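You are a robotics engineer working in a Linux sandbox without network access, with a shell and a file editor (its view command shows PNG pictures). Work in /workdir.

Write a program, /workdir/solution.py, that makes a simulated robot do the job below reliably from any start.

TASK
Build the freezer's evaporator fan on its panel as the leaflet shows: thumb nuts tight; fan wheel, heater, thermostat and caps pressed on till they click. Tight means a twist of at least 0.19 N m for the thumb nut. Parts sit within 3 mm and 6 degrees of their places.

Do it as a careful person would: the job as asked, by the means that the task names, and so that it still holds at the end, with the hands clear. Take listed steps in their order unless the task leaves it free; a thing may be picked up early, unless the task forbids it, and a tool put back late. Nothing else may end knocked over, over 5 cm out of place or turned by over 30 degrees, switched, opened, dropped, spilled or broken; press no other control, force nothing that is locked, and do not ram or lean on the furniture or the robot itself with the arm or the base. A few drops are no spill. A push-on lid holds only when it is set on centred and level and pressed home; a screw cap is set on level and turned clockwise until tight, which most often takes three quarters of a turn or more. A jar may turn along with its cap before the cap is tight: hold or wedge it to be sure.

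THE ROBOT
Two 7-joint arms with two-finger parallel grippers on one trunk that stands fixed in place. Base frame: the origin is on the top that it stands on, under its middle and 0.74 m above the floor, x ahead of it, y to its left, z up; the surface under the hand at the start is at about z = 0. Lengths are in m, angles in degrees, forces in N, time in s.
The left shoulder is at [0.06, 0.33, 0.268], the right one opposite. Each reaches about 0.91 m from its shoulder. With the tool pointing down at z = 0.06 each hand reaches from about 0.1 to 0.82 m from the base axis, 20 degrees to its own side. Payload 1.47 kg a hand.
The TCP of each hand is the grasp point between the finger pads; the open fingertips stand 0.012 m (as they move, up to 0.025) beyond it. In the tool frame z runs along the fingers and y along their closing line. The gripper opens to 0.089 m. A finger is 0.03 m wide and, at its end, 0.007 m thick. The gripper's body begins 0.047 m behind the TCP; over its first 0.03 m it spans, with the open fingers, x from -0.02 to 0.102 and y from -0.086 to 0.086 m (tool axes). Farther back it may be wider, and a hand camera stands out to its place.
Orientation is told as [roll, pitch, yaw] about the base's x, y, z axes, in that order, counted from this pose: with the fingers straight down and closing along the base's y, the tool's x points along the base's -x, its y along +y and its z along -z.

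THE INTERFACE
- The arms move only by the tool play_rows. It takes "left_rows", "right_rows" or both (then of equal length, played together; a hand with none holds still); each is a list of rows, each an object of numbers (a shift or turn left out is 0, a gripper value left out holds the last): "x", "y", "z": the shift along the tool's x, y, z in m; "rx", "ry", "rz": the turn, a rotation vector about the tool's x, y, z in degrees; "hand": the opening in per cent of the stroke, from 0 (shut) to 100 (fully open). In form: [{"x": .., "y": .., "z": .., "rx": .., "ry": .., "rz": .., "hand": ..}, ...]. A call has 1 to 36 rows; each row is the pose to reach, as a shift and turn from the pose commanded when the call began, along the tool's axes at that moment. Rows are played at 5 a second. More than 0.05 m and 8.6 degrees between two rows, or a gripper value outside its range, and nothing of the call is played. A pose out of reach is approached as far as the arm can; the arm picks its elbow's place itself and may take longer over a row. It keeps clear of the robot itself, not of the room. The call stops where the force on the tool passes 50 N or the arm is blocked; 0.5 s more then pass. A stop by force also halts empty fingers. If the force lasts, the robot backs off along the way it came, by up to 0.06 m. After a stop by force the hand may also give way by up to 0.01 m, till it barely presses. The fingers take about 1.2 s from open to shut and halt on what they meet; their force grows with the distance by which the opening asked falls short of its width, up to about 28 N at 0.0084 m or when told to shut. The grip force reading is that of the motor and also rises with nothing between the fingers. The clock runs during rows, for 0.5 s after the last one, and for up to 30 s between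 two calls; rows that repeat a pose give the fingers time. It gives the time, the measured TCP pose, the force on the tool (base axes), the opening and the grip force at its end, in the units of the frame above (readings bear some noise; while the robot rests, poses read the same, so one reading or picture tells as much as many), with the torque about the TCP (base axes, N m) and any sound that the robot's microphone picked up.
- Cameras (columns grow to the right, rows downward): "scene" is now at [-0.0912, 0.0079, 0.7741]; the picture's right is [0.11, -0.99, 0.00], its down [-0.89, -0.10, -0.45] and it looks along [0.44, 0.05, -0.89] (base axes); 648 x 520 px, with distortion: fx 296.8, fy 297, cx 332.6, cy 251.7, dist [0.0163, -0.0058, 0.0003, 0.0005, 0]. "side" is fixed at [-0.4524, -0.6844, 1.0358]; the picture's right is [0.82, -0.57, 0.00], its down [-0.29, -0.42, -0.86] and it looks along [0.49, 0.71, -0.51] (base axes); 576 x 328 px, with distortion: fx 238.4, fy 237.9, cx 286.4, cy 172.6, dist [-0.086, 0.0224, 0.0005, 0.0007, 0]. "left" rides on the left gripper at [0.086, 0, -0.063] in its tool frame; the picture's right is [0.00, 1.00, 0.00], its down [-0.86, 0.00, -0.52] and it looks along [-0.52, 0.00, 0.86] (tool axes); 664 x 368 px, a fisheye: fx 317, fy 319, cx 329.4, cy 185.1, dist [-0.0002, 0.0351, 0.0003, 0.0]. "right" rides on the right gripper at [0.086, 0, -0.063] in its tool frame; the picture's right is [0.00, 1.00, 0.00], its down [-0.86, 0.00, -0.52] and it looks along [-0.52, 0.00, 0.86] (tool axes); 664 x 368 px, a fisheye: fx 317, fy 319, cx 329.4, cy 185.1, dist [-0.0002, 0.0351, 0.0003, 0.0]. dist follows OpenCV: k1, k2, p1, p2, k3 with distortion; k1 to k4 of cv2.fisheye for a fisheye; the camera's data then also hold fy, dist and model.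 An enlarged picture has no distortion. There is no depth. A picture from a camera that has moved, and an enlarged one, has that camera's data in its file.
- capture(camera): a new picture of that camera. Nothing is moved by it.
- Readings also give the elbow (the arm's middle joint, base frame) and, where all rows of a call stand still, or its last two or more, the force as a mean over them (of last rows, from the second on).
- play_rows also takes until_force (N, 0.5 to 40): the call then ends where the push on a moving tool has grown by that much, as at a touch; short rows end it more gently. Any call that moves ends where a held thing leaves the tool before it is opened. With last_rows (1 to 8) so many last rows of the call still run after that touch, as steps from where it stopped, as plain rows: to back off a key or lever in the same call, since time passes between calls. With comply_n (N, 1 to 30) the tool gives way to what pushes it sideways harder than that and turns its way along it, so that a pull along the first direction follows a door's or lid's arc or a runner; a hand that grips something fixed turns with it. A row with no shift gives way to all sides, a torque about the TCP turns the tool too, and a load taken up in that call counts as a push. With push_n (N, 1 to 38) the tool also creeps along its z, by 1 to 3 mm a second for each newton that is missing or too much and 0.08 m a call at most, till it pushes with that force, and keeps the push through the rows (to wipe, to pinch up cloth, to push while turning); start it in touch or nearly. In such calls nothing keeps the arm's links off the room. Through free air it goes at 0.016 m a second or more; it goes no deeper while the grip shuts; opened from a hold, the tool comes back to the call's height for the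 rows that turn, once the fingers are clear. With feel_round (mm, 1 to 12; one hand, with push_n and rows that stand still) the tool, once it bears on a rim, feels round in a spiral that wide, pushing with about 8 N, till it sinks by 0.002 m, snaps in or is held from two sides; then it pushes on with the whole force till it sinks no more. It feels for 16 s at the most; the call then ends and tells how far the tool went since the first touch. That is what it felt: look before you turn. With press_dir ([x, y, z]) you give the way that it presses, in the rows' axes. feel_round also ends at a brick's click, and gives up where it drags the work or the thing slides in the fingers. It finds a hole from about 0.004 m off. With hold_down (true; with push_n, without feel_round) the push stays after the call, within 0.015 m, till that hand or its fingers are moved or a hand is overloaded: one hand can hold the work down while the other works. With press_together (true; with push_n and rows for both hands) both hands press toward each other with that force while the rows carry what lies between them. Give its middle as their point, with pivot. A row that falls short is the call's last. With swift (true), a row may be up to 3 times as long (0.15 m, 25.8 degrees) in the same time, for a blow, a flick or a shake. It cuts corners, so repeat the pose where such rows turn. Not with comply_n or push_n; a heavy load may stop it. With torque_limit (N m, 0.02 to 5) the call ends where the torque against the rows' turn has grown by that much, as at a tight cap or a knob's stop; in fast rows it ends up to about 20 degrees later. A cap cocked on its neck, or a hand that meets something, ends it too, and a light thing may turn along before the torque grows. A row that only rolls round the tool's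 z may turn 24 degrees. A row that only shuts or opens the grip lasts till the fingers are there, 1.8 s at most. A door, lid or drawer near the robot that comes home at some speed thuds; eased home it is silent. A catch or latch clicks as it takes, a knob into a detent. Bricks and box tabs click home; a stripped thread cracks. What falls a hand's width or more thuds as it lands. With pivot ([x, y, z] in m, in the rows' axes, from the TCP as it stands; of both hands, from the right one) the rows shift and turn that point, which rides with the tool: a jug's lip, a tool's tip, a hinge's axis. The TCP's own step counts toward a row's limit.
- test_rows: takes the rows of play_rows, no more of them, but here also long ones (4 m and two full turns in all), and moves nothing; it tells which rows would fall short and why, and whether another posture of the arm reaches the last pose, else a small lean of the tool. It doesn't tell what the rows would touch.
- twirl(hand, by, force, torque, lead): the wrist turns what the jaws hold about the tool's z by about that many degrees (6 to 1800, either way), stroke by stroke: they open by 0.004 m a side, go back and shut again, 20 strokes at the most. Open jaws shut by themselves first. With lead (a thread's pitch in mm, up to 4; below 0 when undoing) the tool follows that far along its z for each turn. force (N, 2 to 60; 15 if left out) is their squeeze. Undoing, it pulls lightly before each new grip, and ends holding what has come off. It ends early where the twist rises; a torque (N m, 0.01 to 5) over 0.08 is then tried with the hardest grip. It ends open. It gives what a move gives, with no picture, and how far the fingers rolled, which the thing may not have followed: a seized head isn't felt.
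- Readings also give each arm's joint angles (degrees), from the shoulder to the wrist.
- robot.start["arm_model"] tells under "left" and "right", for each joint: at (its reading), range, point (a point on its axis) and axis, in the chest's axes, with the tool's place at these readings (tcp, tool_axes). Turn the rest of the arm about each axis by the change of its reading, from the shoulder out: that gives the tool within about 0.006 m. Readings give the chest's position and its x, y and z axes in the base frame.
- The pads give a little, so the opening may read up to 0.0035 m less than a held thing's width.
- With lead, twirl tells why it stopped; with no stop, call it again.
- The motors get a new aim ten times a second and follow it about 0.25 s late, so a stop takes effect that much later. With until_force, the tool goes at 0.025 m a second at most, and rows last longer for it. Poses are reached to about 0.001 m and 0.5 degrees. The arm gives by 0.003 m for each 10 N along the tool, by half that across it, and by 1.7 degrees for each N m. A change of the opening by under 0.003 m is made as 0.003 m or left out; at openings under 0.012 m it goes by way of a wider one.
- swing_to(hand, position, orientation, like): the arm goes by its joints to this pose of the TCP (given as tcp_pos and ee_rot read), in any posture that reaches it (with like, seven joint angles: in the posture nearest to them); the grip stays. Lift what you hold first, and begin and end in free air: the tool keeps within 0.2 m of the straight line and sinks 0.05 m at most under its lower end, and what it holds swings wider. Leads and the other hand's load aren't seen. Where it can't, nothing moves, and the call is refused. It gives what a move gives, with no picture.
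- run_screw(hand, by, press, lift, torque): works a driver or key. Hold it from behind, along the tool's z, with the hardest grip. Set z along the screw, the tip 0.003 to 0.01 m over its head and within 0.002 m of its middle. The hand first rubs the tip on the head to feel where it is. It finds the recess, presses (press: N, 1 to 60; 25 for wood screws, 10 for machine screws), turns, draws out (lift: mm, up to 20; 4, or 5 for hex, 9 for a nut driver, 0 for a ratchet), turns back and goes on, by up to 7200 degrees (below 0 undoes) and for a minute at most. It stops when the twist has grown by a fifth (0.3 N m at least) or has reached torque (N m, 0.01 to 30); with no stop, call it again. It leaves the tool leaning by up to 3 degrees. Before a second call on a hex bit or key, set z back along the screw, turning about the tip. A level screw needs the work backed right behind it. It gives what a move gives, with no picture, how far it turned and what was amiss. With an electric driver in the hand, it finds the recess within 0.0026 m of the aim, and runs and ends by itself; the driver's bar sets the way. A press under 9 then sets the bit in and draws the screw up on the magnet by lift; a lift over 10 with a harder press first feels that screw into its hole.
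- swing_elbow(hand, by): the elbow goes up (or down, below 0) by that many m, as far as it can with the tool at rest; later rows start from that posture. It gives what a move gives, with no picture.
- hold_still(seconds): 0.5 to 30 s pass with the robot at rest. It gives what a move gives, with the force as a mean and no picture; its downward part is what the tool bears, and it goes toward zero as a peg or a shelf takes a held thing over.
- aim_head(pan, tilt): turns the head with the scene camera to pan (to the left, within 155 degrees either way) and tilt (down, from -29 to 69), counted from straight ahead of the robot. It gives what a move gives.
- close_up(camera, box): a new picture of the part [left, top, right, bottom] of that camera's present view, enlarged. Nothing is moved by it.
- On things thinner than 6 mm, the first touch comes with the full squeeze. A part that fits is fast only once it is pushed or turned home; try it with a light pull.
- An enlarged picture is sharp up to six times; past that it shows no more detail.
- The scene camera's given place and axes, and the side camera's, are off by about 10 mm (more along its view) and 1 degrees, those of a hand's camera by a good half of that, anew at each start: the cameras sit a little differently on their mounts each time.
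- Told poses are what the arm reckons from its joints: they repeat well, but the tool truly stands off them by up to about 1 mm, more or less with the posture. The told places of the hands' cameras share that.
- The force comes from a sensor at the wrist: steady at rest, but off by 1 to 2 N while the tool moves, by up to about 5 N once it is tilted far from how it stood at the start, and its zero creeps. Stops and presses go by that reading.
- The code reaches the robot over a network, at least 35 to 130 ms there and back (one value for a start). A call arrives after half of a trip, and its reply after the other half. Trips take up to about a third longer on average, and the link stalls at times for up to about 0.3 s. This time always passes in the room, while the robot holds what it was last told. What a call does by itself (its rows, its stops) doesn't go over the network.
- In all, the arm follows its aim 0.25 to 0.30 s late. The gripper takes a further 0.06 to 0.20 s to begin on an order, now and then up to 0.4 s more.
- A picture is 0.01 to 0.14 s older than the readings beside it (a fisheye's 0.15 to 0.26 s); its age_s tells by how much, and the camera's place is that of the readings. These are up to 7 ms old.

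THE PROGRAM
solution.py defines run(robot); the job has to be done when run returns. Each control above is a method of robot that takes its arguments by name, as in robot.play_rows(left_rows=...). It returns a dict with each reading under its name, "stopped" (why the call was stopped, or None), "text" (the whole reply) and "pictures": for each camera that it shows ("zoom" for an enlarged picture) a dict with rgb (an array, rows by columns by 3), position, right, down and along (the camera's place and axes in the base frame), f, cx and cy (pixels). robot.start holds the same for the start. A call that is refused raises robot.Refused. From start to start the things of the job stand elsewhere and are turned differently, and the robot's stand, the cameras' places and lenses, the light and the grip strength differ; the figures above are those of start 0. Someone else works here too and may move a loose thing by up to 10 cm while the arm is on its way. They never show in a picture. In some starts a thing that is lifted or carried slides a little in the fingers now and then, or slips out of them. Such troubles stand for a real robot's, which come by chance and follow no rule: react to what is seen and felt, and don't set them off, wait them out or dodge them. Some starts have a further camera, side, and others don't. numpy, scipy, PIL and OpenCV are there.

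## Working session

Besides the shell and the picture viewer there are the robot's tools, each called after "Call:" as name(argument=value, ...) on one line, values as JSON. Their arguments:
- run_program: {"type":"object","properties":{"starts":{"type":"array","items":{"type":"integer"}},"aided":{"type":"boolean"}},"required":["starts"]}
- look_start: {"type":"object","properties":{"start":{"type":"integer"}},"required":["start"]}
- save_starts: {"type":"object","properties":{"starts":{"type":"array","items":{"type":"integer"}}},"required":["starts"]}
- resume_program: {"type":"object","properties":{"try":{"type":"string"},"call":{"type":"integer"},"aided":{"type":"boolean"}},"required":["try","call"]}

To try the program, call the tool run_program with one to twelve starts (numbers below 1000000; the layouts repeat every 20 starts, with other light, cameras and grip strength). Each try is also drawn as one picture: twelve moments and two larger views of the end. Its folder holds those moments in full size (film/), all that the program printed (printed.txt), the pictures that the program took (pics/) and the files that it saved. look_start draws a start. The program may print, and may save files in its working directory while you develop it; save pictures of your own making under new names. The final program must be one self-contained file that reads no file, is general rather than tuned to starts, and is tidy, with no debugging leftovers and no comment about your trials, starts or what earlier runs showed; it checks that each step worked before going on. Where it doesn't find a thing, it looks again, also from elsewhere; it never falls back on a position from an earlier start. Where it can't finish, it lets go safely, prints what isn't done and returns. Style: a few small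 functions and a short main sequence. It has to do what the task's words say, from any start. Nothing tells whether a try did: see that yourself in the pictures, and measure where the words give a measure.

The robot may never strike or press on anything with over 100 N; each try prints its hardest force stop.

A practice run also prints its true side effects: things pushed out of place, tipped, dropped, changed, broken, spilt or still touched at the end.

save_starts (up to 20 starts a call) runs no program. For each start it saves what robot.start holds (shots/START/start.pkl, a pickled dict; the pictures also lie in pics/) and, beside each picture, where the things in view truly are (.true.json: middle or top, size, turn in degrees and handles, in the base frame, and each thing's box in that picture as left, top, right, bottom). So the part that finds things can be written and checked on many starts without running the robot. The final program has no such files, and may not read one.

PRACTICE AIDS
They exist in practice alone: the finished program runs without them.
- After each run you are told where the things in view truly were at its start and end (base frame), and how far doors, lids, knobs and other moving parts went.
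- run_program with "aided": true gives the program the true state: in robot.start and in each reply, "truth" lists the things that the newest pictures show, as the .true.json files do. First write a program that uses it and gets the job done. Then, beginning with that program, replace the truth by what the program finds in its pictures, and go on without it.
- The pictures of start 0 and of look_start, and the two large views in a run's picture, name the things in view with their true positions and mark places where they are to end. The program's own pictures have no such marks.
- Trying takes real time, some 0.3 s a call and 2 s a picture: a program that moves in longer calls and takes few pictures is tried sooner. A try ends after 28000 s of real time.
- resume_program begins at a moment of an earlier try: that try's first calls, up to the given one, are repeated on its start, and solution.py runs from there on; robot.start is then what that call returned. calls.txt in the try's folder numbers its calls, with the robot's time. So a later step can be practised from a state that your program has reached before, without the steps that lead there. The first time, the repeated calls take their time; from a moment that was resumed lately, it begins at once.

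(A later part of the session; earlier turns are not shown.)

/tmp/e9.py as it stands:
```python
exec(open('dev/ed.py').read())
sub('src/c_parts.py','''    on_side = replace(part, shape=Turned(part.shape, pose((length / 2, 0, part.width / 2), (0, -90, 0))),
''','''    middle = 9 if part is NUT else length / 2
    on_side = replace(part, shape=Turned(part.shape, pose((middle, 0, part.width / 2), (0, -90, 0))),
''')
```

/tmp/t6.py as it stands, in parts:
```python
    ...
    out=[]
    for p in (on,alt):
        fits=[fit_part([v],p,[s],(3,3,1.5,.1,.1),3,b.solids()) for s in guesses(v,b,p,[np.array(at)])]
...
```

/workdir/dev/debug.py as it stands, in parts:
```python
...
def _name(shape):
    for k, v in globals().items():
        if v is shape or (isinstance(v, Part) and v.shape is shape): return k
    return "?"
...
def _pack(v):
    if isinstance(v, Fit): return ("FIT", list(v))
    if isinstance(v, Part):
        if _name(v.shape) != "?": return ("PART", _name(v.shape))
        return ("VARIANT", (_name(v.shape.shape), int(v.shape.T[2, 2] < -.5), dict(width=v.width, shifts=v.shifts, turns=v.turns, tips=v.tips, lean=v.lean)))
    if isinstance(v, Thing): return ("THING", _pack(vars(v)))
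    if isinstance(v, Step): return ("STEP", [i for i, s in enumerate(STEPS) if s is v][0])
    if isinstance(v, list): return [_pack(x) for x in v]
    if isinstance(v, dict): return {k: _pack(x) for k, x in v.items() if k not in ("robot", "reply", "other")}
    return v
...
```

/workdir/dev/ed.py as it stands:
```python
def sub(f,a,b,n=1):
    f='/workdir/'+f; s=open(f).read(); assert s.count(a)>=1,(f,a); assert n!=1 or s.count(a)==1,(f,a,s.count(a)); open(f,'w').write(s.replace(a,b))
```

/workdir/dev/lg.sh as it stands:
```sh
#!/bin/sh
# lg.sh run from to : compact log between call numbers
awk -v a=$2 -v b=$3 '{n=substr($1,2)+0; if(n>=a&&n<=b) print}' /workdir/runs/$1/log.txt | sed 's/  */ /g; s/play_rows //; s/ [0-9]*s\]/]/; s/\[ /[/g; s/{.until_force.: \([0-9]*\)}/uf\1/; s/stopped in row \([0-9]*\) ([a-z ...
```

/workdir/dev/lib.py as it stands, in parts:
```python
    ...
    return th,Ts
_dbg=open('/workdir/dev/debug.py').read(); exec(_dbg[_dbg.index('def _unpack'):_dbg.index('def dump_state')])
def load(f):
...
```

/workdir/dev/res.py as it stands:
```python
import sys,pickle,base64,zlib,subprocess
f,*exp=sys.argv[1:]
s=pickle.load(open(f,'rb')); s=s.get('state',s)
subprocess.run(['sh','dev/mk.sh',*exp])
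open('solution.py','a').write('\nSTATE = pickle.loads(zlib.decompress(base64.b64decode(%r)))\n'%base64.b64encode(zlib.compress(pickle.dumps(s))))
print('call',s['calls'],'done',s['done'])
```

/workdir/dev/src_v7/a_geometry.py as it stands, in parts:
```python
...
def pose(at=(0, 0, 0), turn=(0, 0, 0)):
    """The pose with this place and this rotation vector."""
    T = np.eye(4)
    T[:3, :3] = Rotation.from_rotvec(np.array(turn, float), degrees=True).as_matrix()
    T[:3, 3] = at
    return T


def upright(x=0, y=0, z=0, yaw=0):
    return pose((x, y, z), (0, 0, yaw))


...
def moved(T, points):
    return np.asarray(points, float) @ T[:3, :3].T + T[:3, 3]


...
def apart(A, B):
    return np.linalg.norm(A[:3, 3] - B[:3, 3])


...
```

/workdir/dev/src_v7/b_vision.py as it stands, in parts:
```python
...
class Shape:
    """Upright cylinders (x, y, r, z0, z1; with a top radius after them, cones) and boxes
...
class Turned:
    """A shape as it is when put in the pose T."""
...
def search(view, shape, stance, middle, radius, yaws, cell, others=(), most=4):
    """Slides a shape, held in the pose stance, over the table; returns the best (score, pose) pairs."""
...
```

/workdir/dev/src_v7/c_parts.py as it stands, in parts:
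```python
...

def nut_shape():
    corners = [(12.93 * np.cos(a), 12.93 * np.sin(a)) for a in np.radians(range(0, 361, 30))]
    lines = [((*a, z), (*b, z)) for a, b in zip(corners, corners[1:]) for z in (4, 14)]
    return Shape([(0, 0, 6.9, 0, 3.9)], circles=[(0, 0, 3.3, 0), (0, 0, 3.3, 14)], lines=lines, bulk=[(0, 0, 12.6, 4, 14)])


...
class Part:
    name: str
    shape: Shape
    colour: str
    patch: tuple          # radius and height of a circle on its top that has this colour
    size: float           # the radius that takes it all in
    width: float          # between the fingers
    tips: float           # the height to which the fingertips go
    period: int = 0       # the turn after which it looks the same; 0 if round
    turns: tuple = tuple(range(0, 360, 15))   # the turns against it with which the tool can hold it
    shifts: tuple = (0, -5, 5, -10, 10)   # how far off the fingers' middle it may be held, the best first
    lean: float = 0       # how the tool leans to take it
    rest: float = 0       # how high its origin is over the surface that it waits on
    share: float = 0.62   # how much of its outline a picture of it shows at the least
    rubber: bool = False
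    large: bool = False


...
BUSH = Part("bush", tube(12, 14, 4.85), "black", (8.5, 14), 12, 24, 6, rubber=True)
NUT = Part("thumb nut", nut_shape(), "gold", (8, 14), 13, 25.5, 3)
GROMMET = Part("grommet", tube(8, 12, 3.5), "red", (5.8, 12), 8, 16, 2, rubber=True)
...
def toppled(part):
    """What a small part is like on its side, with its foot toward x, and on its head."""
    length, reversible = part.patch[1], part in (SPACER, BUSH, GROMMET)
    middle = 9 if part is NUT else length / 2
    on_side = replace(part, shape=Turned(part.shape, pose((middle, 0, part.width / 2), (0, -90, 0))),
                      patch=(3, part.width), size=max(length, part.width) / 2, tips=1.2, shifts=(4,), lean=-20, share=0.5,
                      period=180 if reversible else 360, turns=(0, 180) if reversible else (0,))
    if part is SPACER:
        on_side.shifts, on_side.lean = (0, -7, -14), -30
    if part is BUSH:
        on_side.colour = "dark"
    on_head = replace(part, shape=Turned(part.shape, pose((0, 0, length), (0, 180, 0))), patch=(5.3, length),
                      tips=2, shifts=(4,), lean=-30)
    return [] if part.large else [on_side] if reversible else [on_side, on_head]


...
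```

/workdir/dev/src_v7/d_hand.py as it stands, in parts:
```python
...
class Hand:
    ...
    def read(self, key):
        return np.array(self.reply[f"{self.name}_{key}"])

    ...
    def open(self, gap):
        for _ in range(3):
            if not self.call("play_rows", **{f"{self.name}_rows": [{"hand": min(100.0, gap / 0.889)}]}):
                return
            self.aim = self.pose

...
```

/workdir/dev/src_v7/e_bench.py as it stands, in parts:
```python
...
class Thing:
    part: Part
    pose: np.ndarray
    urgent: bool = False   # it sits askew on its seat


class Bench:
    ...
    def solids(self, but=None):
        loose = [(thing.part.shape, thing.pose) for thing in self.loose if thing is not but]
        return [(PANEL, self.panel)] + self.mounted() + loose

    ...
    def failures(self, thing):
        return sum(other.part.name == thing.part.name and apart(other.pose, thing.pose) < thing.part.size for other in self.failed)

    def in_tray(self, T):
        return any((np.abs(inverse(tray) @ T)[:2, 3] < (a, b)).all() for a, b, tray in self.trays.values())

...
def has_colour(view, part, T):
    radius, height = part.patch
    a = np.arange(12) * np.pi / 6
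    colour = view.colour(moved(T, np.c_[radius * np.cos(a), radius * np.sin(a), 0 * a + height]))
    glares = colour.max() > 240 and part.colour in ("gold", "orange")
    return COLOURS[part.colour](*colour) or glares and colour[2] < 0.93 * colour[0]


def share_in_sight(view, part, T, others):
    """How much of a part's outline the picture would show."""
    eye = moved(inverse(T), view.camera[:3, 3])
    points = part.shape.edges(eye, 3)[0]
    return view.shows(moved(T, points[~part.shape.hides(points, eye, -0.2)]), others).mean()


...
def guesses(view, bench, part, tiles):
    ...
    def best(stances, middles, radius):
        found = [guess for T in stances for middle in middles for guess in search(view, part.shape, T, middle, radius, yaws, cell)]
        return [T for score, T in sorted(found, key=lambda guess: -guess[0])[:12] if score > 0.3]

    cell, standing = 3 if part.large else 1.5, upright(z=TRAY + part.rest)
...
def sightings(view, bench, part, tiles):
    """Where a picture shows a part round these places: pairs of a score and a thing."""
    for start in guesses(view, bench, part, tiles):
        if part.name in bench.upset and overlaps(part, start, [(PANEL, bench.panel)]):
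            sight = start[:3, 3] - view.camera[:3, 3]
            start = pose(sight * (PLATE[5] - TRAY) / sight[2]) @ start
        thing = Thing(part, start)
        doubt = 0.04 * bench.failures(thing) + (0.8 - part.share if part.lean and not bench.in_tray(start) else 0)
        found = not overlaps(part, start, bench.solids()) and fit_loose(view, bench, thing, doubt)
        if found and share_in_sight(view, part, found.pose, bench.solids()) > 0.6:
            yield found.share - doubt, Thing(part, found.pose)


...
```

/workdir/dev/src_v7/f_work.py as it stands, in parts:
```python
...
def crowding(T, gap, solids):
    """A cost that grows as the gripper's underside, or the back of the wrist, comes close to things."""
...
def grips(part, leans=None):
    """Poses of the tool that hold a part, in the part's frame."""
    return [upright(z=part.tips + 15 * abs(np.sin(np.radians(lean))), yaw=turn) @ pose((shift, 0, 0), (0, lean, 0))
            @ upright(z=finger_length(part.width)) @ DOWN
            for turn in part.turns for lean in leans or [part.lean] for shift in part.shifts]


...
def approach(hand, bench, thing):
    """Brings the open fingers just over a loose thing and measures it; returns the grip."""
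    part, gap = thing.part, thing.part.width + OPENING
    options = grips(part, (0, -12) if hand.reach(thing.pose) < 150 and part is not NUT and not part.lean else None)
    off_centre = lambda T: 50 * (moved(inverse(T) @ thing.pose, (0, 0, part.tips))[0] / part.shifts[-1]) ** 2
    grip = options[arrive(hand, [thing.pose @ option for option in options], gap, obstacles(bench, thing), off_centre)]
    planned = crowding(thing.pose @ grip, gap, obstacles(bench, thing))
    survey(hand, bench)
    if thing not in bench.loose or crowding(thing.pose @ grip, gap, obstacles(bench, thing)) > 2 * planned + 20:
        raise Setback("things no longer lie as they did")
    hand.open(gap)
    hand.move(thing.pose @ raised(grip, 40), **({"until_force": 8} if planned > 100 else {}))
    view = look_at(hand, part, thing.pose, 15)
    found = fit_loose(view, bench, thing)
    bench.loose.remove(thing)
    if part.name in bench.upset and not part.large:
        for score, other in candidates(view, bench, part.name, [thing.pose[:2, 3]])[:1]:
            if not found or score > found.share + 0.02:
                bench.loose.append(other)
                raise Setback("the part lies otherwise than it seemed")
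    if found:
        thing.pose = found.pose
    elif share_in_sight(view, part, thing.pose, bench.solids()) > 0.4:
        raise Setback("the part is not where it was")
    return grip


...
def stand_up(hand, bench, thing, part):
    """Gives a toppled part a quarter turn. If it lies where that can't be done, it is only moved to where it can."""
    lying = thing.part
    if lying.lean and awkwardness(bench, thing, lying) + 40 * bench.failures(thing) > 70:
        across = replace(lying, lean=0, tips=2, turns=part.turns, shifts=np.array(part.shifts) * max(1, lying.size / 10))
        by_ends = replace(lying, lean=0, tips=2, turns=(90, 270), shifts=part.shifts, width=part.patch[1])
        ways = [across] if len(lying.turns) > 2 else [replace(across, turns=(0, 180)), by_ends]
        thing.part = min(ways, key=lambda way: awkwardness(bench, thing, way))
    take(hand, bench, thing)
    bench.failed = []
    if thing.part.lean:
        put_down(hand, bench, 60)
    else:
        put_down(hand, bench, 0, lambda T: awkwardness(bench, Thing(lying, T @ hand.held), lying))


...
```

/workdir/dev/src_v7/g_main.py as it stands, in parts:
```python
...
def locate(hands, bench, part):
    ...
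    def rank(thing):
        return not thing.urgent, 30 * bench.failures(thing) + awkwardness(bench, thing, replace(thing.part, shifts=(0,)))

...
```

View /workdir/viz/a.png

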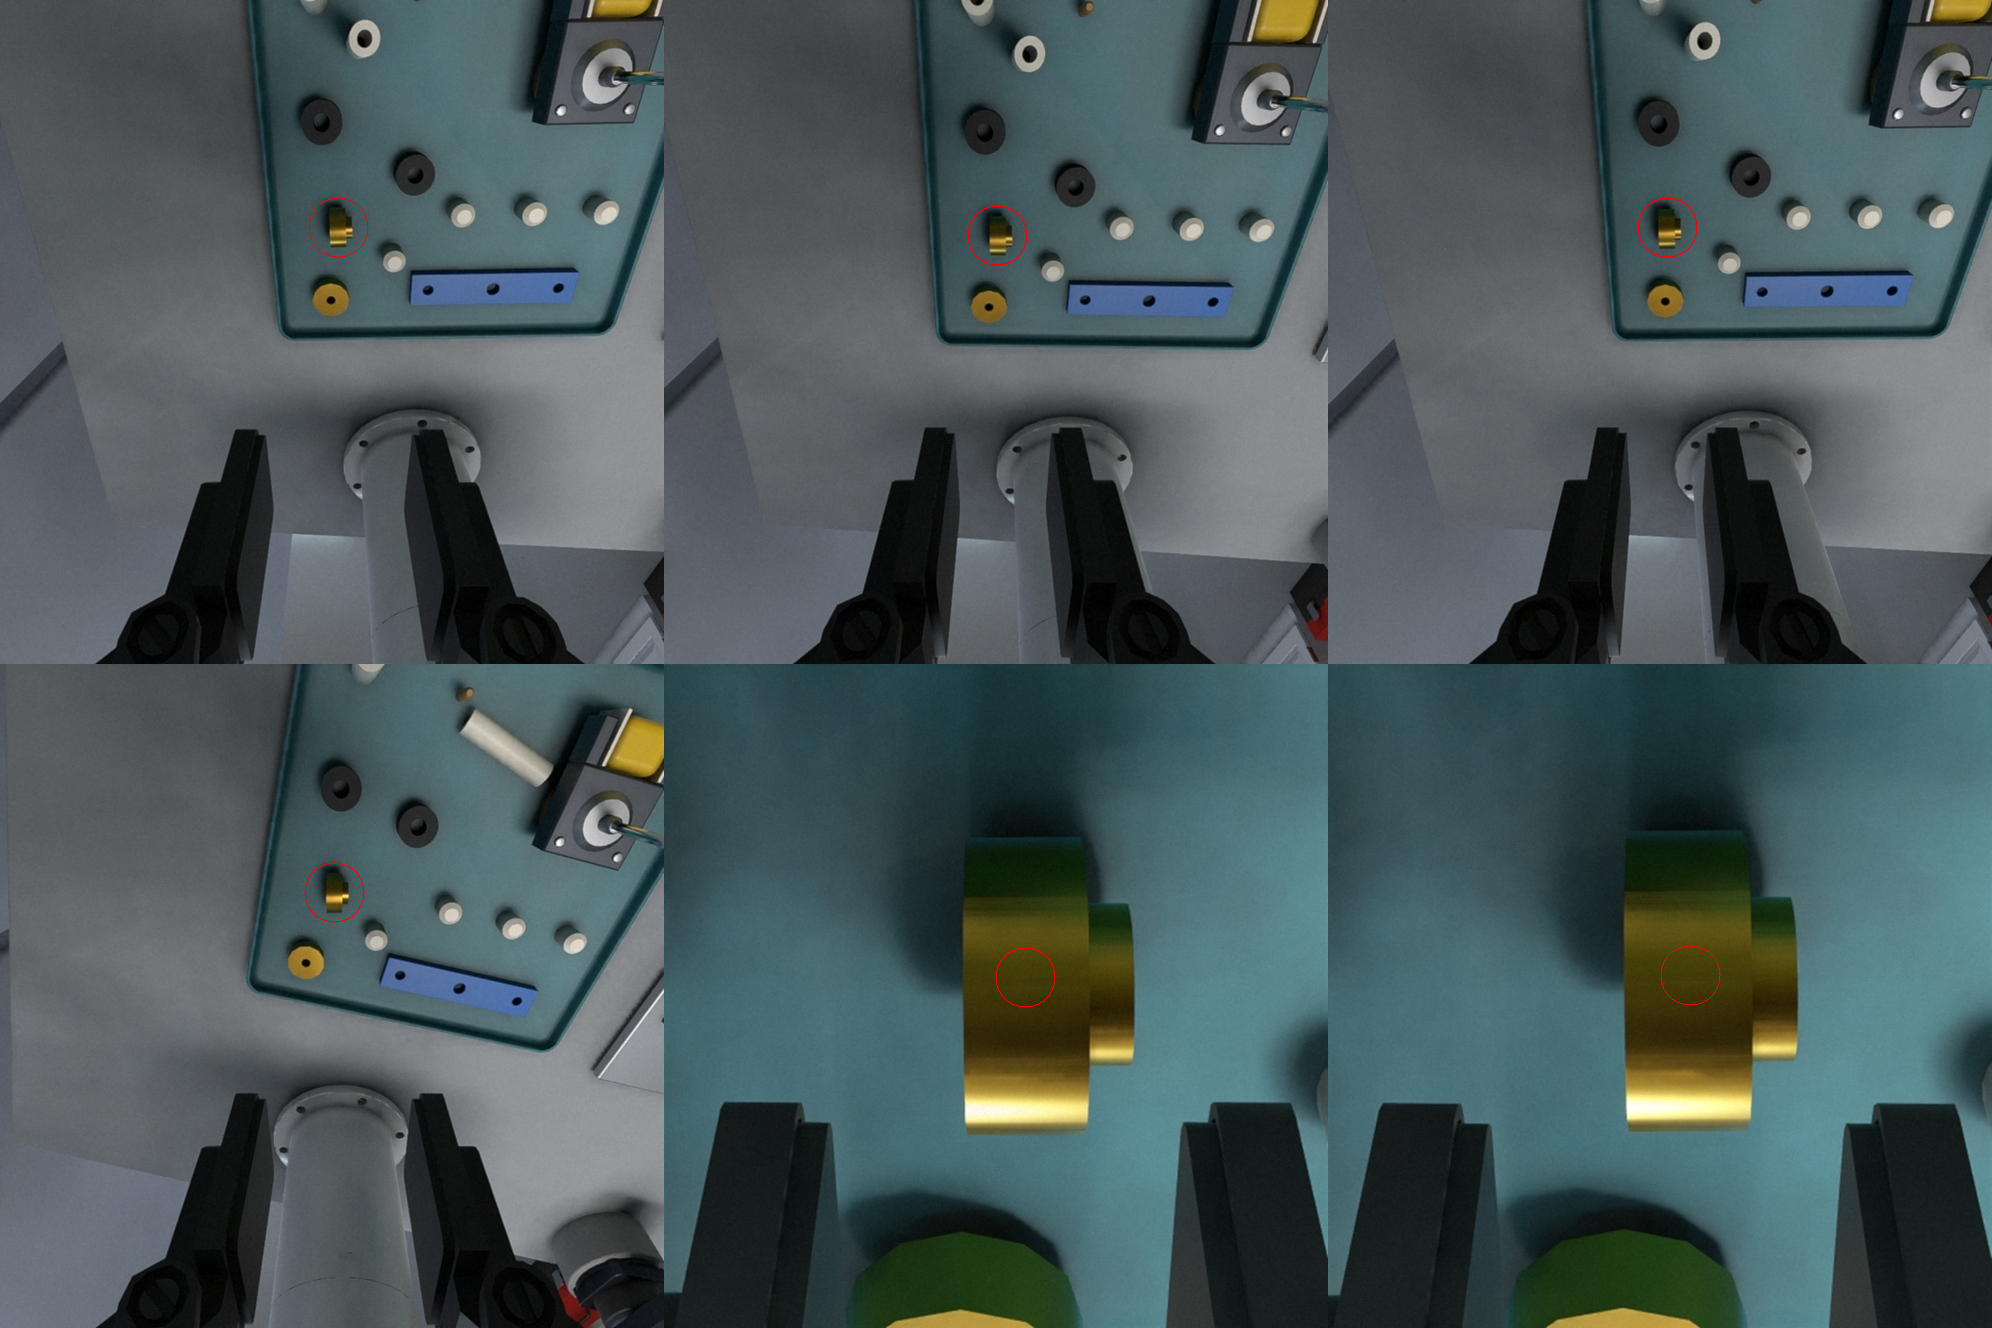

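```bash
cd /workdir; cp -r src dev/src_v7b; python3 - <<'E'
exec(open('dev/ed.py').read())
sub('src/c_parts.py','''def nut_shape():
    corners = [(12.93 * np.cos(a), 12.93 * np.sin(a)) for a in np.radians(range(0, 361, 30))]
''','''def nut_shape(faceted):
    if not faceted:
        return Shape([(0, 0, 6.9, 0, 3.9), (0, 0, 12.7, 4, 14)], circles=[(0, 0, 3.3, 0), (0, 0, 3.3, 14)])
    corners = [(12.93 * np.cos(a), 12.93 * np.sin(a)) for a in np.radians(range(0, 361, 30))]
''')
sub('src/c_parts.py','nut_shape(), "gold"','nut_shape(True), "gold"')
sub('src/c_parts.py','''    middle = 9 if part is NUT else length / 2
    on_side = replace(part, shape=Turned(part.shape, pose((middle,''','''    shape, middle = (nut_shape(False), 9) if part is NUT else (part.shape, length / 2)
    on_side = replace(part, shape=Turned(shape, pose((middle,''')
sub('src/c_parts.py','''    lean: float = 0       # how the tool leans to take it
''','''    lean: float = 0       # how the tool leans to take it
    centre: float = 0     # how far along its x the fingers' middle goes
''')
sub('src/f_work.py','upright(z=part.tips + 15 * abs(np.sin(np.radians(lean))), yaw=turn)','upright(part.centre, 0, part.tips + 15 * abs(np.sin(np.radians(lean))), turn)')
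sub('src/f_work.py','''        by_ends = replace(lying, lean=0, tips=2, turns=(90, 270), shifts=part.shifts, width=part.patch[1])
''','''        by_ends = replace(lying, lean=0, tips=2, turns=(90, 270), shifts=part.shifts, width=part.patch[1],
                          centre=moved(lying.shape.T, (0, 0, part.patch[1] / 2))[0])
''')
sub('src/e_bench.py','''        found = [guess for T in stances for middle in middles for guess in search(view, part.shape, T, middle, radius, yaws, cell)]
        return [T for score, T in sorted(found, key=lambda guess: -guess[0])[:12] if score > 0.3]
''','''        found = [(score, T) for stance in stances for middle in middles
                 for score, T in search(view, part.shape, stance, middle, radius, yaws, cell, most=30 if part.lean else 4)
                 if score > 0.3 and (not part.lean or has_colour(view, part, T))]
        return [T for _, T in sorted(found, key=lambda guess: -guess[0])[:12]]
''')
sub('src/e_bench.py','''    urgent: bool = False   # it sits askew on its seat
''','''    urgent: bool = False   # it sits askew on its seat
    phantom: bool = False   # a closer look did not show it
''')
sub('src/e_bench.py','''        return sum(other.part.name == thing.part.name and apart(other.pose, thing.pose) < thing.part.size for other in self.failed)
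''','''        return [other for other in self.failed if other.part.name == thing.part.name and apart(other.pose, thing.pose) < thing.part.size]
''')
sub('src/e_bench.py','''        doubt = 0.04 * bench.failures(thing) + (0.8 - part.share if part.lean and not bench.in_tray(start) else 0)
''','''        doubt = 0.04 * sum(other.phantom for other in bench.failures(thing))
        doubt += 0.8 - part.share if part.lean and not bench.in_tray(start) else 0
''')
sub('src/f_work.py','40 * bench.failures(thing)','40 * len(bench.failures(thing))')
sub('src/g_main.py','30 * bench.failures(thing)','30 * len(bench.failures(thing))')
sub('src/f_work.py','''    if thing not in bench.loose or crowding(''','''    thing.phantom = thing not in bench.loose
    if thing.phantom or crowding(''')
sub('src/f_work.py','''    elif share_in_sight(view, part, thing.pose, bench.solids()) > 0.4:
        raise''','''    elif share_in_sight(view, part, thing.pose, bench.solids()) > 0.4:
        thing.phantom = True
        raise''')
# dev packing
s=open('dev/debug.py').read()
s=s.replace('''return ("VARIANT", (_name(v.shape.shape), int(v.shape.T[2, 2] < -.5), dict(width=v.width,''','''return ("VARIANT", ("NUT" if v.name == NUT.name else _name(v.shape.shape), int(v.shape.T[2, 2] < -.5), dict(centre=v.centre, width=v.width,''')
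open('dev/debug.py','w').write(s)
E
sed -i 's/for p in (on,alt)/for p in (on,)/' /tmp/t6.py; time python3 /tmp/t6.py; python3 /tmp/t1.py
```

```text
036 297 245 0.53/79@[291 459]-25 0.40/92@[291 459]155 c[91 77 25]True
036 300 245 0.67/79@[288 453]-25 0.48/88@[288 453]155 c[196 177  90]True
036 303 70 0.87/296@[288 453]-24 0.72/388@[288 453]156 c[118 103  38]True
036 307 245 0.71/83@[288 453]-25 0.51/89@[288 453]155 c[193 174  86]True
036 310 70 0.84/290@[287 452]-24 0.67/315@[287 452]156 c[115 100  36]True
036 317 244 0.70/77@[286 454]-25 0.48/79@[286 454]155 c[179 160  76]True
036 329 245 0.67/57@[287 453]153 0.61/72@[286 453]-23 c[87 76 28]True
036 333 245 0.68/78@[286 454]-25 0.46/78@[286 454]154 c[177 160  79]True
036 336 71 0.84/293@[286 453]-24 0.69/308@[286 453]156 c[102  91  32]True
036 340 245 0.75/79@[286 453]-25 0.51/88@[286 454]155 c[188 168  81]True
036 343 71 0.82/294@[286 453]-24 0.67/301@[286 453]156 c[119 105  38]True
036 350 245 0.51/78@[287 460]-24 0.44/80@[287 461]154 c[85 73 24]True
036 362 245 0.70/57@[285 454]153 0.65/72@[284 454]-24 c[91 80 30]True
036 364 245 0.56/78@[284 454]-26 0.52/64@[284 454]155 c[138 116  37]True
036 366 245 0.68/50@[285 453]155 0.58/66@[285 454]-22 c[74 68 33]True
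036 368 245 0.71/73@[285 453]-27 0.70/47@[286 453]153 c[113  99  41]True
036 371 245 0.67/79@[284 455]-25 0.52/77@[284 455]154 c[200 180  89]True
036 374 71 0.83/281@[284 454]-25 0.66/346@[284 454]155 c[117 102  36]True
036 381 245 0.68/76@[283 456]-26 0.50/78@[283 456]154 c[183 165  83]True
036 393 245 0.73/56@[283 454]153 0.64/72@[282 455]-24 c[95 83 31]True
036 395 244 0.59/78@[282 454]-26 0.52/64@[282 454]154 c[133 110  35]True
036 397 245 0.67/49@[283 454]154 0.61/66@[283 454]-23 c[78 71 32]True
036 399 245 0.70/47@[284 454]153 0.70/73@[284 454]-27 c[96 85 32]True
036 401 245 0.52/77@[285 461]-25 0.38/92@[286 462]153 c[82 71 23]True
036 414 245 0.78/40@[282 455]154 0.66/53@[282 455]-24 c[80 77 43]True
036 428 245 0.78/40@[281 455]155 0.70/53@[280 454]-24 c[77 77 41]True
036 433 245 0.70/56@[283 455]153 0.60/72@[282 455]-23 c[92 81 30]True
036 435 245 0.59/78@[282 456]-26 0.52/64@[282 455]154 c[142 118  38]True
036 437 245 0.73/49@[283 454]154 0.61/66@[283 454]-22 c[76 72 33]True
036 439 244 0.70/47@[284 454]153 0.66/73@[284 454]-26 c[104  90  35]True
036 441 245 0.53/79@[285 459]-25 0.40/92@[285 459]154 c[89 77 26]True
033 163 245 0.74/54@[282 414]94 0.67/75@[282 414]-85 c[126  99  37]True
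033 166 245 0.66/88@[285 416]94 0.46/80@[285 416]-84 c[134 102  29]True
033 169 70 0.86/283@[282 415]-84 0.67/383@[283 415]96 c[143 114  40]True
033 173 245 0.54/78@[285 416]96 0.48/88@[286 416]-83 c[136 102  29]True
033 174 245 0.55/80@[285 416]94 0.37/79@[284 415]-84 c[152 117  36]True
033 176 245 0.76/54@[282 415]96 0.68/76@[282 414]-84 c[117  93  34]True
033 179 245 0.62/88@[285 416]94 0.51/78@[285 416]-84 c[129  95  27]True
033 182 70 0.86/281@[282 416]-84 0.68/387@[283 416]96 c[146 116  40]True
033 189 245 0.55/78@[285 420]96 0.47/86@[285 420]-84 c[119  88  24]True
033 191 245 0.70/54@[282 419]96 0.58/76@[282 419]-85 c[103  82  26]True
033 194 245 0.68/88@[284 420]94 0.56/81@[284 420]-85 c[143 108  32]True
033 197 71 0.88/370@[282 420]-84 0.75/440@[282 420]96 c[149 118  42]True
032 159 245 0.80/55@[283 414]108 0.71/78@[283 414]-72 c[102  82  31]True
032 162 245 0.66/83@[284 415]-72 0.65/65@[284 415]108 c[101  79  24]True
032 165 74 0.90/459@[283 416]-71 0.87/309@[283 417]109 c[162 135  59]True
032 169 245 0.58/79@[284 415]-70 0.42/79@[284 415]109 c[163 126  43]True
032 172 71 0.83/324@[284 415]-70 0.69/291@[283 415]110 c[151 123  45]True
032 186 245 0.63/79@[283 422]4 0.54/63@[283 422]-176 c[195 159  66]True
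032 188 245 0.58/73@[282 421]7 0.40/62@[282 421]-172 c[115  89  29]True
032 190 245 0.46/81@[283 420]5 0.40/68@[283 420]-176 c[195 165  76]True
032 194 245 0.76/74@[282 420]6 0.73/48@[283 420]-174 c[115  93  35]True
032 197 245 0.62/76@[283 422]4 0.54/91@[283 422]-176 c[156 119  36]True
032 200 70 0.90/370@[282 422]4 0.74/441@[282 421]-176 c[132 110  46]True
032 202 246 0.65/81@[283 422]4 0.52/90@[283 422]-176 c[144 110  33]True
032 205 245 0.59/76@[282 422]4 0.49/77@[282 422]-176 c[146 111  33]True
032 208 72 0.87/382@[283 422]5 0.69/287@[283 422]-175 c[131 110  47]True
032 222 245 0.57/79@[283 419]-13 0.47/64@[283 419]168 c[174 140  49]True
032 224 245 0.48/63@[282 417]170 0.42/76@[282 417]-9 c[114  87  24]True
032 226 245 0.47/80@[283 418]-11 0.46/67@[283 418]168 c[193 158  65]True
032 230 245 0.86/49@[282 417]169 0.68/75@[282 418]-11 c[122  98  37]True
032 233 245 0.67/81@[283 419]-11 0.50/92@[283 419]169 c[181 147  53]True
032 236 70 0.67/373@[283 423]-11 0.60/444@[283 422]169 c[82 66 19]True
     motor 0 360 0.74@[356. 305.  12.]/6 0.82@[353. 304.  15.]/11 0.69@[355. 313.   6.]/12 0.81@[353. 304.  15.]/11 0.65@[352. 313.   9.]/16
029_start27/v0138 motor 18.2s [(0, array([353., 304.,  15.]), 11)]
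     motor 0 360 0.66@[389. 320.  14.]/21 0.73@[387. 320.  18.]/24 0.62@[389. 320.  14.]/21 0.73@[387. 321.  18.]/25 0.73@[387. 320.  18.]/24
031_start3/v0333 motor 19.2s [(0, array([387., 320.,  18.]), 24)]
     motor 0 360 0.81@[387. 320.  17.]/23 0.81@[387. 320.  17.]/23 0.69@[388. 322.  19.]/27 0.71@[386. 317.  18.]/19 0.70@[388. 322.  19.]/26
031_start3/v0335 motor 17.0s [(0, array([387., 320.,  17.]), 23)]
     bush -20 180 0.54@[296. 387.   4.]/0
031_start3/v0166 bush 1.7s [(-20, array([296., 387.,   4.]), 0)]
     spacer -30 180 0.88@[415. 405.   6.]/16 0.88@[415. 405.   6.]/16 0.87@[415. 404.   6.]/16 0.88@[415. 405.   6.]/16 0.69@[212. 274.   4.]/0
031_start0/v0042 spacer 4.3s [(-30, array([415., 405.,   6.]), 16)]
     thumb nut 0 0 0.77@[294. 446.   4.]/0
     thumb nut -30 0 0.72@[293. 446.   4.]/0
031_start0/v0174 thumb nut 2.7s [(0, array([294., 446.,   4.]), 0)]
     thumb nut 0 0 0.83@[311. 462.   3.]/0 0.80@[237. 451.   4.]/0 0.80@[237. 451.   4.]/0
     thumb nut -30 0 0.86@[311. 462.   3.]/0
031_start0/v0154 thumb nut 3.4s [(-30, array([311., 462.,   3.]), 0), (0, array([237., 451.,   4.]), 0)]
real	0m33.435s
user	0m33.197s
sys	0m0.388s
```

```bash
cd /workdir; echo "LAST = 8" > /tmp/last.py; python3 dev/res.py runs/036_start41/s_7.pkl dev/e9.py /tmp/last.py; sh dev/lg.sh 036_start45 728 800 150 | head -90
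```

```text
call 284 done 7
[729] fit guard 0.68/1127 [409.61 72.6 148.3 0.36 0.12 4.95] d [-0.03 -0.02 -0.02 -0.06 0.11 0.14]
[730] fit P 0.70/248 [411.62 73.42 -0.31 0.01 0.13 -175.34] d [0.06 0.12 -0.04 0. -0.01 0.02]
[731] uf6 [412.7 72.9 180.7] [-0.7, 0.4, -160.8] F [1.2, -0.1, -0.5] gap 30.5 
[732] uf6 [412.8 73.3 180.3] [-0.4, 0.4, -160.9] F [1.0, 0.1, -0.2] gap 30.5 r6 TOUCH
[733] [413. 72.4 182.6] [-0.9, 0.5, -160.4] F [0.6, 0.3, -0.7] gap 30.5 
[735] fit guard 0.68/1128 [413.15 72.96 148.42 0.42 0.03 4.91] d [0.01 -0.02 0.02 -0.06 -0.03 -0.04]
[736] fit P 0.65/246 [411.63 73.14 -0.34 -0.01 0.08 -175.39] d [0.01 -0.28 -0.03 -0.03 0.01 -0.04]
[737] uf6 [410.7 70. 180.5] [-0.9, 0.5, -160.4] F [1.4, 0.1, -0.5] gap 30.5 
[738] uf6 [410.6 70.2 180. ] [-0.7, 0.4, -160.4] F [0.7, 0.0, 0.5] gap 30.5 r5 TOUCH
[739] [410.4 71.4 182.6] [-0.7, 0.3, -160.9] F [1.1, 0.0, -1.1] gap 30.5 
[741] fit guard 0.68/1127 [410.46 71.79 148.4 0.11 0.28 4.52] d [-0.03 -0.02 -0.01 -0.07 0.12 0.11]
[742] fit P 0.68/246 [411.18 73.44 -0.37 -0.08 0.09 -175.31] d [-0.45 0.3 -0.03 0.01 0.05 0.08]
[743] uf6 [411.9 74.6 180.5] [-0.7, 0.4, -160.9] F [0.9, 0.2, -0.5] gap 30.5 
[744] uf6 [412.3 75. 180.1] [-0.5, 0.4, -160.9] F [0.9, 0.1, 0.7] gap 30.5 r6 TOUCH
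[745] [411.5 73.8 182.7] [-0.7, 0.3, -160.9] F [0.7, 0.3, -1.1] gap 30.5 
[747] fit guard 0.68/1127 [411.57 74.18 148.52 0.07 0.21 4.51] d [0.02 -0.01 0.02 -0.03 -0.08 -0.01]
[748] fit P 0.69/245 [411.41 73.19 -0.47 -0.09 0.02 -175.31] d [0.23 -0.25 -0.09 -0.04 0. -0.01]
[749] uf6 [411.6 71.5 180.3] [-0.6, 0.4, -160.9] F [1.3, 0.2, -0.7] gap 30.5 
[750] uf6 [411.8 71.7 180.2] [-0.6, 0.4, -160.9] F [1.3, 0.1, 0.3] gap 30.5 r5 TOUCH
[751] [412.5 71.3 182.7] [-1.0, 0.5, -160.4] F [0.8, 0.5, -0.9] gap 30.5 
[753] fit guard 0.68/1126 [412.64 71.89 148.52 0.43 0.03 4.98] d [0.02 0. 0. 0.01 -0.07 -0.03]
[754] fit P 0.64/245 [411.6 73.47 -0.2 -0.02 0.08 -175.36] d [0.19 0.28 0.26 0.04 -0.04 -0.04]
[755] uf6 [410.2 74.1 180.6] [-1.0, 0.5, -160.4] F [0.9, -0.2, -0.5] gap 30.5 
[756] uf6 [410.3 74.3 180.3] [-0.7, 0.5, -160.4] F [1.1, 0.2, 0.2] gap 30.5 r6 TOUCH
[757] [410.8 73.9 182.9] [-0.8, 0.0, -160.9] F [1.0, -0.2, -1.2] gap 30.5 
[757] HEIGHT guard 19.62
[757] PRINT guard: the part does not go on
[758] [410.7 73.8 244.6] [-0.8, 0.0, -160.9] F [0.6, 0.1, -0.6] gap 30.5 
[759] swing_to [427.6 -239. 245.6] [-0.1, -0.1, -164.6] F [0.9, 0.4, -0.8] gap 30.5 [13 -18 0 132 0 66 -2]
[760] CROWD 0
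[761] [426.8 -239.4 84. ] [-0.1, -0.1, -164.5] F [0.9, -0.1, -0.3] gap 30.5 
[762] uf4 [427.5 -239.4 39.1] [-0.4, 0.0, -164.5] F [1.2, 0.4, 0.4] gap 30.5 r25 TOUCH
[763] [426.5 -239.3 39. ] [0.1, -0.1, -164.5] F [0.8, -0.1, 0.2] gap 36.4 
[764] [426.9 -239.4 64.1] [0.1, -0.1, -164.5] F [0.9, -0.1, 0.0] gap 36.4 
[765] [426.2 -238.6 245. ] [0.1, -0.1, -164.5] F [0.6, 0.2, 0.1] gap 36.4 
[766] swing_to [427.4 -239.5 244.7] [0.1, -0.1, 179.9] F [1.2, 0.1, -0.2] gap 36.4 [13 -18 1 132 0 66 14]
[767] SEEN guard lean 0 period 90 0.77@[429. -240. 5.]
[768] swing_to [430.1 -240. 245.3] [-1.4, -1.1, -161.0] F [1.5, -0.2, 0.1] gap 36.4 [15 -17 -2 131 1 67 -6]
[769] CROWD 0
[771] [430. -239.9 245. ] [-1.3, -1.0, -161.0] F [1.2, 0.0, 0.0] gap 39.5 
[772] [430.2 -240.7 77.3] [-1.3, -1.1, -161.0] F [1.0, 0.0, 0.4] gap 39.5 
[773] fit guard 0.70/1012 [427.69 -239.29 4.96 -0.1 0.05 4.12] d [-0.58 0.09 -0.49 -1.02 -1.35 0.31]
[773] fit guard 0.69/1012 [427.59 -239.32 4.83 -0.54 0.31 4.21] d [-0.1 -0.02 -0.13 -0.45 0.24 0.09]
[773] fit guard 0.68/1009 [427.57 -239.33 4.76 -0.56 0.32 4.22] d [-0.12 -0.04 -0.19 -0.47 0.25 0.1 ]
[773] fit guard 0.70/1012 [427.63 -239.28 4.9 -0.51 0.29 4.2 ] d [-0.07 0.01 -0.05 -0.42 0.23 0.08]
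[774] uf6 [427.8 -239.5 36.7] [-0.1, 0.0, -161.1] F [0.9, -0.2, 0.0] gap 39.5 
[775] [427.8 -239.6 36.8] [-0.1, 0.0, -161.1] F [0.5, -0.5, 0.9] gap 30.8 
[777] fit guard 0.71/1117 [427.69 -239.55 4.33 -0.03 -0.02 4.02] d [-0. -0.26 -0.63 0.07 -0.07 -0.1 ]
[778] uf9 [427.9 -239.3 56.7] [-0.1, 0.0, -161.1] F [1.2, -0.4, -1.0] gap 30.8 
[779] [427.6 -239.5 244.9] [-0.1, -0.1, -161.1] F [1.0, -0.2, -0.5] gap 30.8 
[780] swing_to [411.3 74.8 244.4] [0.0, -0.2, -160.5] F [1.3, -0.1, -0.9] gap 30.8 [47 12 2 99 0 69 30]
[781] CROWD 0
[783] fit guard 0.69/1116 [411.18 74.82 211.93 0.24 -0.14 4.54] d [0.08 0.06 -0.01 0.43 -0.27 -0.08]
[784] fit P 0.69/314 [410.5 74.36 -0.75 0.11 0.06 -175.19] d [-0.73 -0.15 0.64 -0.08 0.32 0. ]
[785] [410.3 73.9 204.6] [0.1, -0.3, -160.2] F [1.4, -0.2, -0.6] gap 30.8 
[787] fit guard 0.71/1118 [410.13 73.86 172.09 0.22 -0.05 4.75] d [-0.02 0.01 -0.03 0.11 0.03 -0.09]
[788] fit P 0.65/304 [411.45 72.88 -0.25 0.12 -0.01 -175.34] d [0.96 -1.49 0.5 -0.05 -0.01 -0.15]
[789] uf6 [411.5 72.9 182.2] [0.1, -0.3, -160.2] F [1.1, -0.5, -0.6] gap 30.8 
[791] fit guard 0.70/1116 [411.38 72.81 149.8 0.03 -0.17 5.02] d [0.06 -0.05 0.1 -0.19 -0.13 0.27]
[792] fit P 0.76/242 [411.33 73.34 -0.38 -0.02 0.03 -175.37] d [-0.13 0.46 -0.13 0.02 0.09 -0.03]
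[793] uf6 [411.7 73.2 178.6] [0.0, -0.3, -160.7] F [1.1, -0.4, -0.4] gap 30.8 
[794] uf6 [411.9 73. 173.3] [0.1, -0.3, -160.7] F [0.7, -0.3, -0.7] gap 30.8 
[795] uf6 [412.1 73.1 164.4] [0.1, -0.3, -160.7] F [1.0, -0.1, -0.7] gap 30.8 
[796] uf6 [412.2 73.2 160.9] [0.0, -0.2, -160.7] F [1.4, 0.4, 0.8] gap 30.8 
[796] HEIGHT guard -0.42
[797] [412.2 73.3 159.9] [0.0, -0.3, -160.7] F [0.9, -0.3, 0.1] gap 35.6 
[798] [411.3 73.4 185. ] [0.0, -0.2, -160.7] F [0.8, 0.1, -0.2] gap 35.6 
[799] fit P 0.65/379 [411.45 73.37 0.08 0.1 0.07 -175.29] d [0.12 0.03 0.47 0.03 -0.07 0.08]
[800] fit guard 0.76/967 [411.85 73.21 129.48 -0.29 0.13 4.63] d [0.54 -0.05 0.09 -0.34 0.18 -0.08]
[800] SEATED guard [0.54 -0.1 0.09 -0.33 0.21 -0.08] tool [0.49 0.23 -0.1 ]
```

Call:
resume_program(try="036_start41", call=284)

```text
start 41: the program ran to its end; ended at 964 s after 139 calls; force stops 0; side effects: none; picture: runs/037_start41/film.png
truly, at the start (base frame, m): fan panel middle [0.266, 0.055, 0.073], turned 13.0 degrees; motor bush middle [0.375, 0.446, 0.011], turned -90.0 degrees; motor bush middle [0.375, 0.388, 0.011], turned -90.0 degrees; fan motor middle [0.41, 0.303, 0.053], turned -90.0 degrees; long spacer middle [0.435, 0.449, 0.032], turned -90.0 degrees; long spacer middle [0.435, 0.394, 0.032], turned -90.0 degrees; motor strap middle [0.266, 0.327, 0.009], turned -90.0 degrees; fan guard middle [0.426, -0.24, 0.012], turned -90.0 degrees; red grommet middle [0.31, -0.384, 0.01], turned 134.0 degrees; red grommet middle [0.334, -0.336, 0.01], turned 144.0 degrees; red grommet middle [0.259, -0.298, 0.01], turned -132.0 degrees; red grommet middle [0.307, -0.3, 0.01], turned -101.0 degrees; thumb nut middle [0.317, 0.443, 0.011], turned -90.0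 degrees; thumb nut middle [0.261, 0.442, 0.011], turned -90.0 degrees; evaporator fan wheel middle [0.27, -0.214, 0.019], turned -90.0 degrees; push cap middle [0.32, 0.358, 0.014], turned -90.0 degrees
truly, at the end (base frame, m): fan panel middle [0.265, 0.055, 0.073], turned 13.0 degrees; motor bush middle [0.212, 0.042, 0.061], turned 39.0 degrees; motor bush middle [0.212, 0.042, 0.019], turned 83.0 degrees; fan motor middle [0.209, 0.056, 0.063], turned 13.0 degrees; long spacer middle [0.257, 0.053, 0.04], turned 163.0 degrees; long spacer middle [0.167, 0.032, 0.04], turned 118.0 degrees; motor strap middle [0.212, 0.042, 0.073], turned 13.0 degrees; fan guard middle [0.426, -0.24, 0.012], turned -90.0 degrees; red grommet middle [0.31, -0.384, 0.01], turned 134.0 degrees; red grommet middle [0.334, -0.336, 0.01], turned 144.0 degrees; red grommet middle [0.259, -0.298, 0.01], turned -132.0 degrees; red grommet middle [0.307, -0.3, 0.01], turned -101.0 degrees; thumb nut middle [0.38, 0.402, 0.011], turned 128.0 degrees; thumb nut middle [0.167, 0.032, 0.084], turned -94.0 degrees; evaporator fan wheel middle [0.27, -0.214, 0.019], turned -90.0 degrees; push cap middle [0.321, 0.358, 0.014], turned -90.0 degrees
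[295] thumb nut: the part slipped out of the fingers
[325] thumb nut: the part is not on its seat
[350] thumb nut: the arm can't get there
[353] thumb nut: things no longer lie as they did
[362] thumb nut: the part is not on its seat
[369] thumb nut: things no longer lie as they did
[373] thumb nut: things no longer lie as they did
[374] thumb nut: the arm can't get there
[377] thumb nut: things no longer lie as they did
[386] thumb nut: the part is not on its seat
[393] thumb nut: things no longer lie as they did
[402] thumb nut: the part is not on its seat
[409] thumb nut: things no longer lie as they did
[418] thumb nut: the part is not on its seat
[423] thumb nut: the arm can't get there
[423] Stopped: the thumb nut could not be put on. Not put on: thumb nut, fan wheel, thermostat, heater, grommet, grommet, grommet, grommet, guard, cap, cap, cap, cap
```

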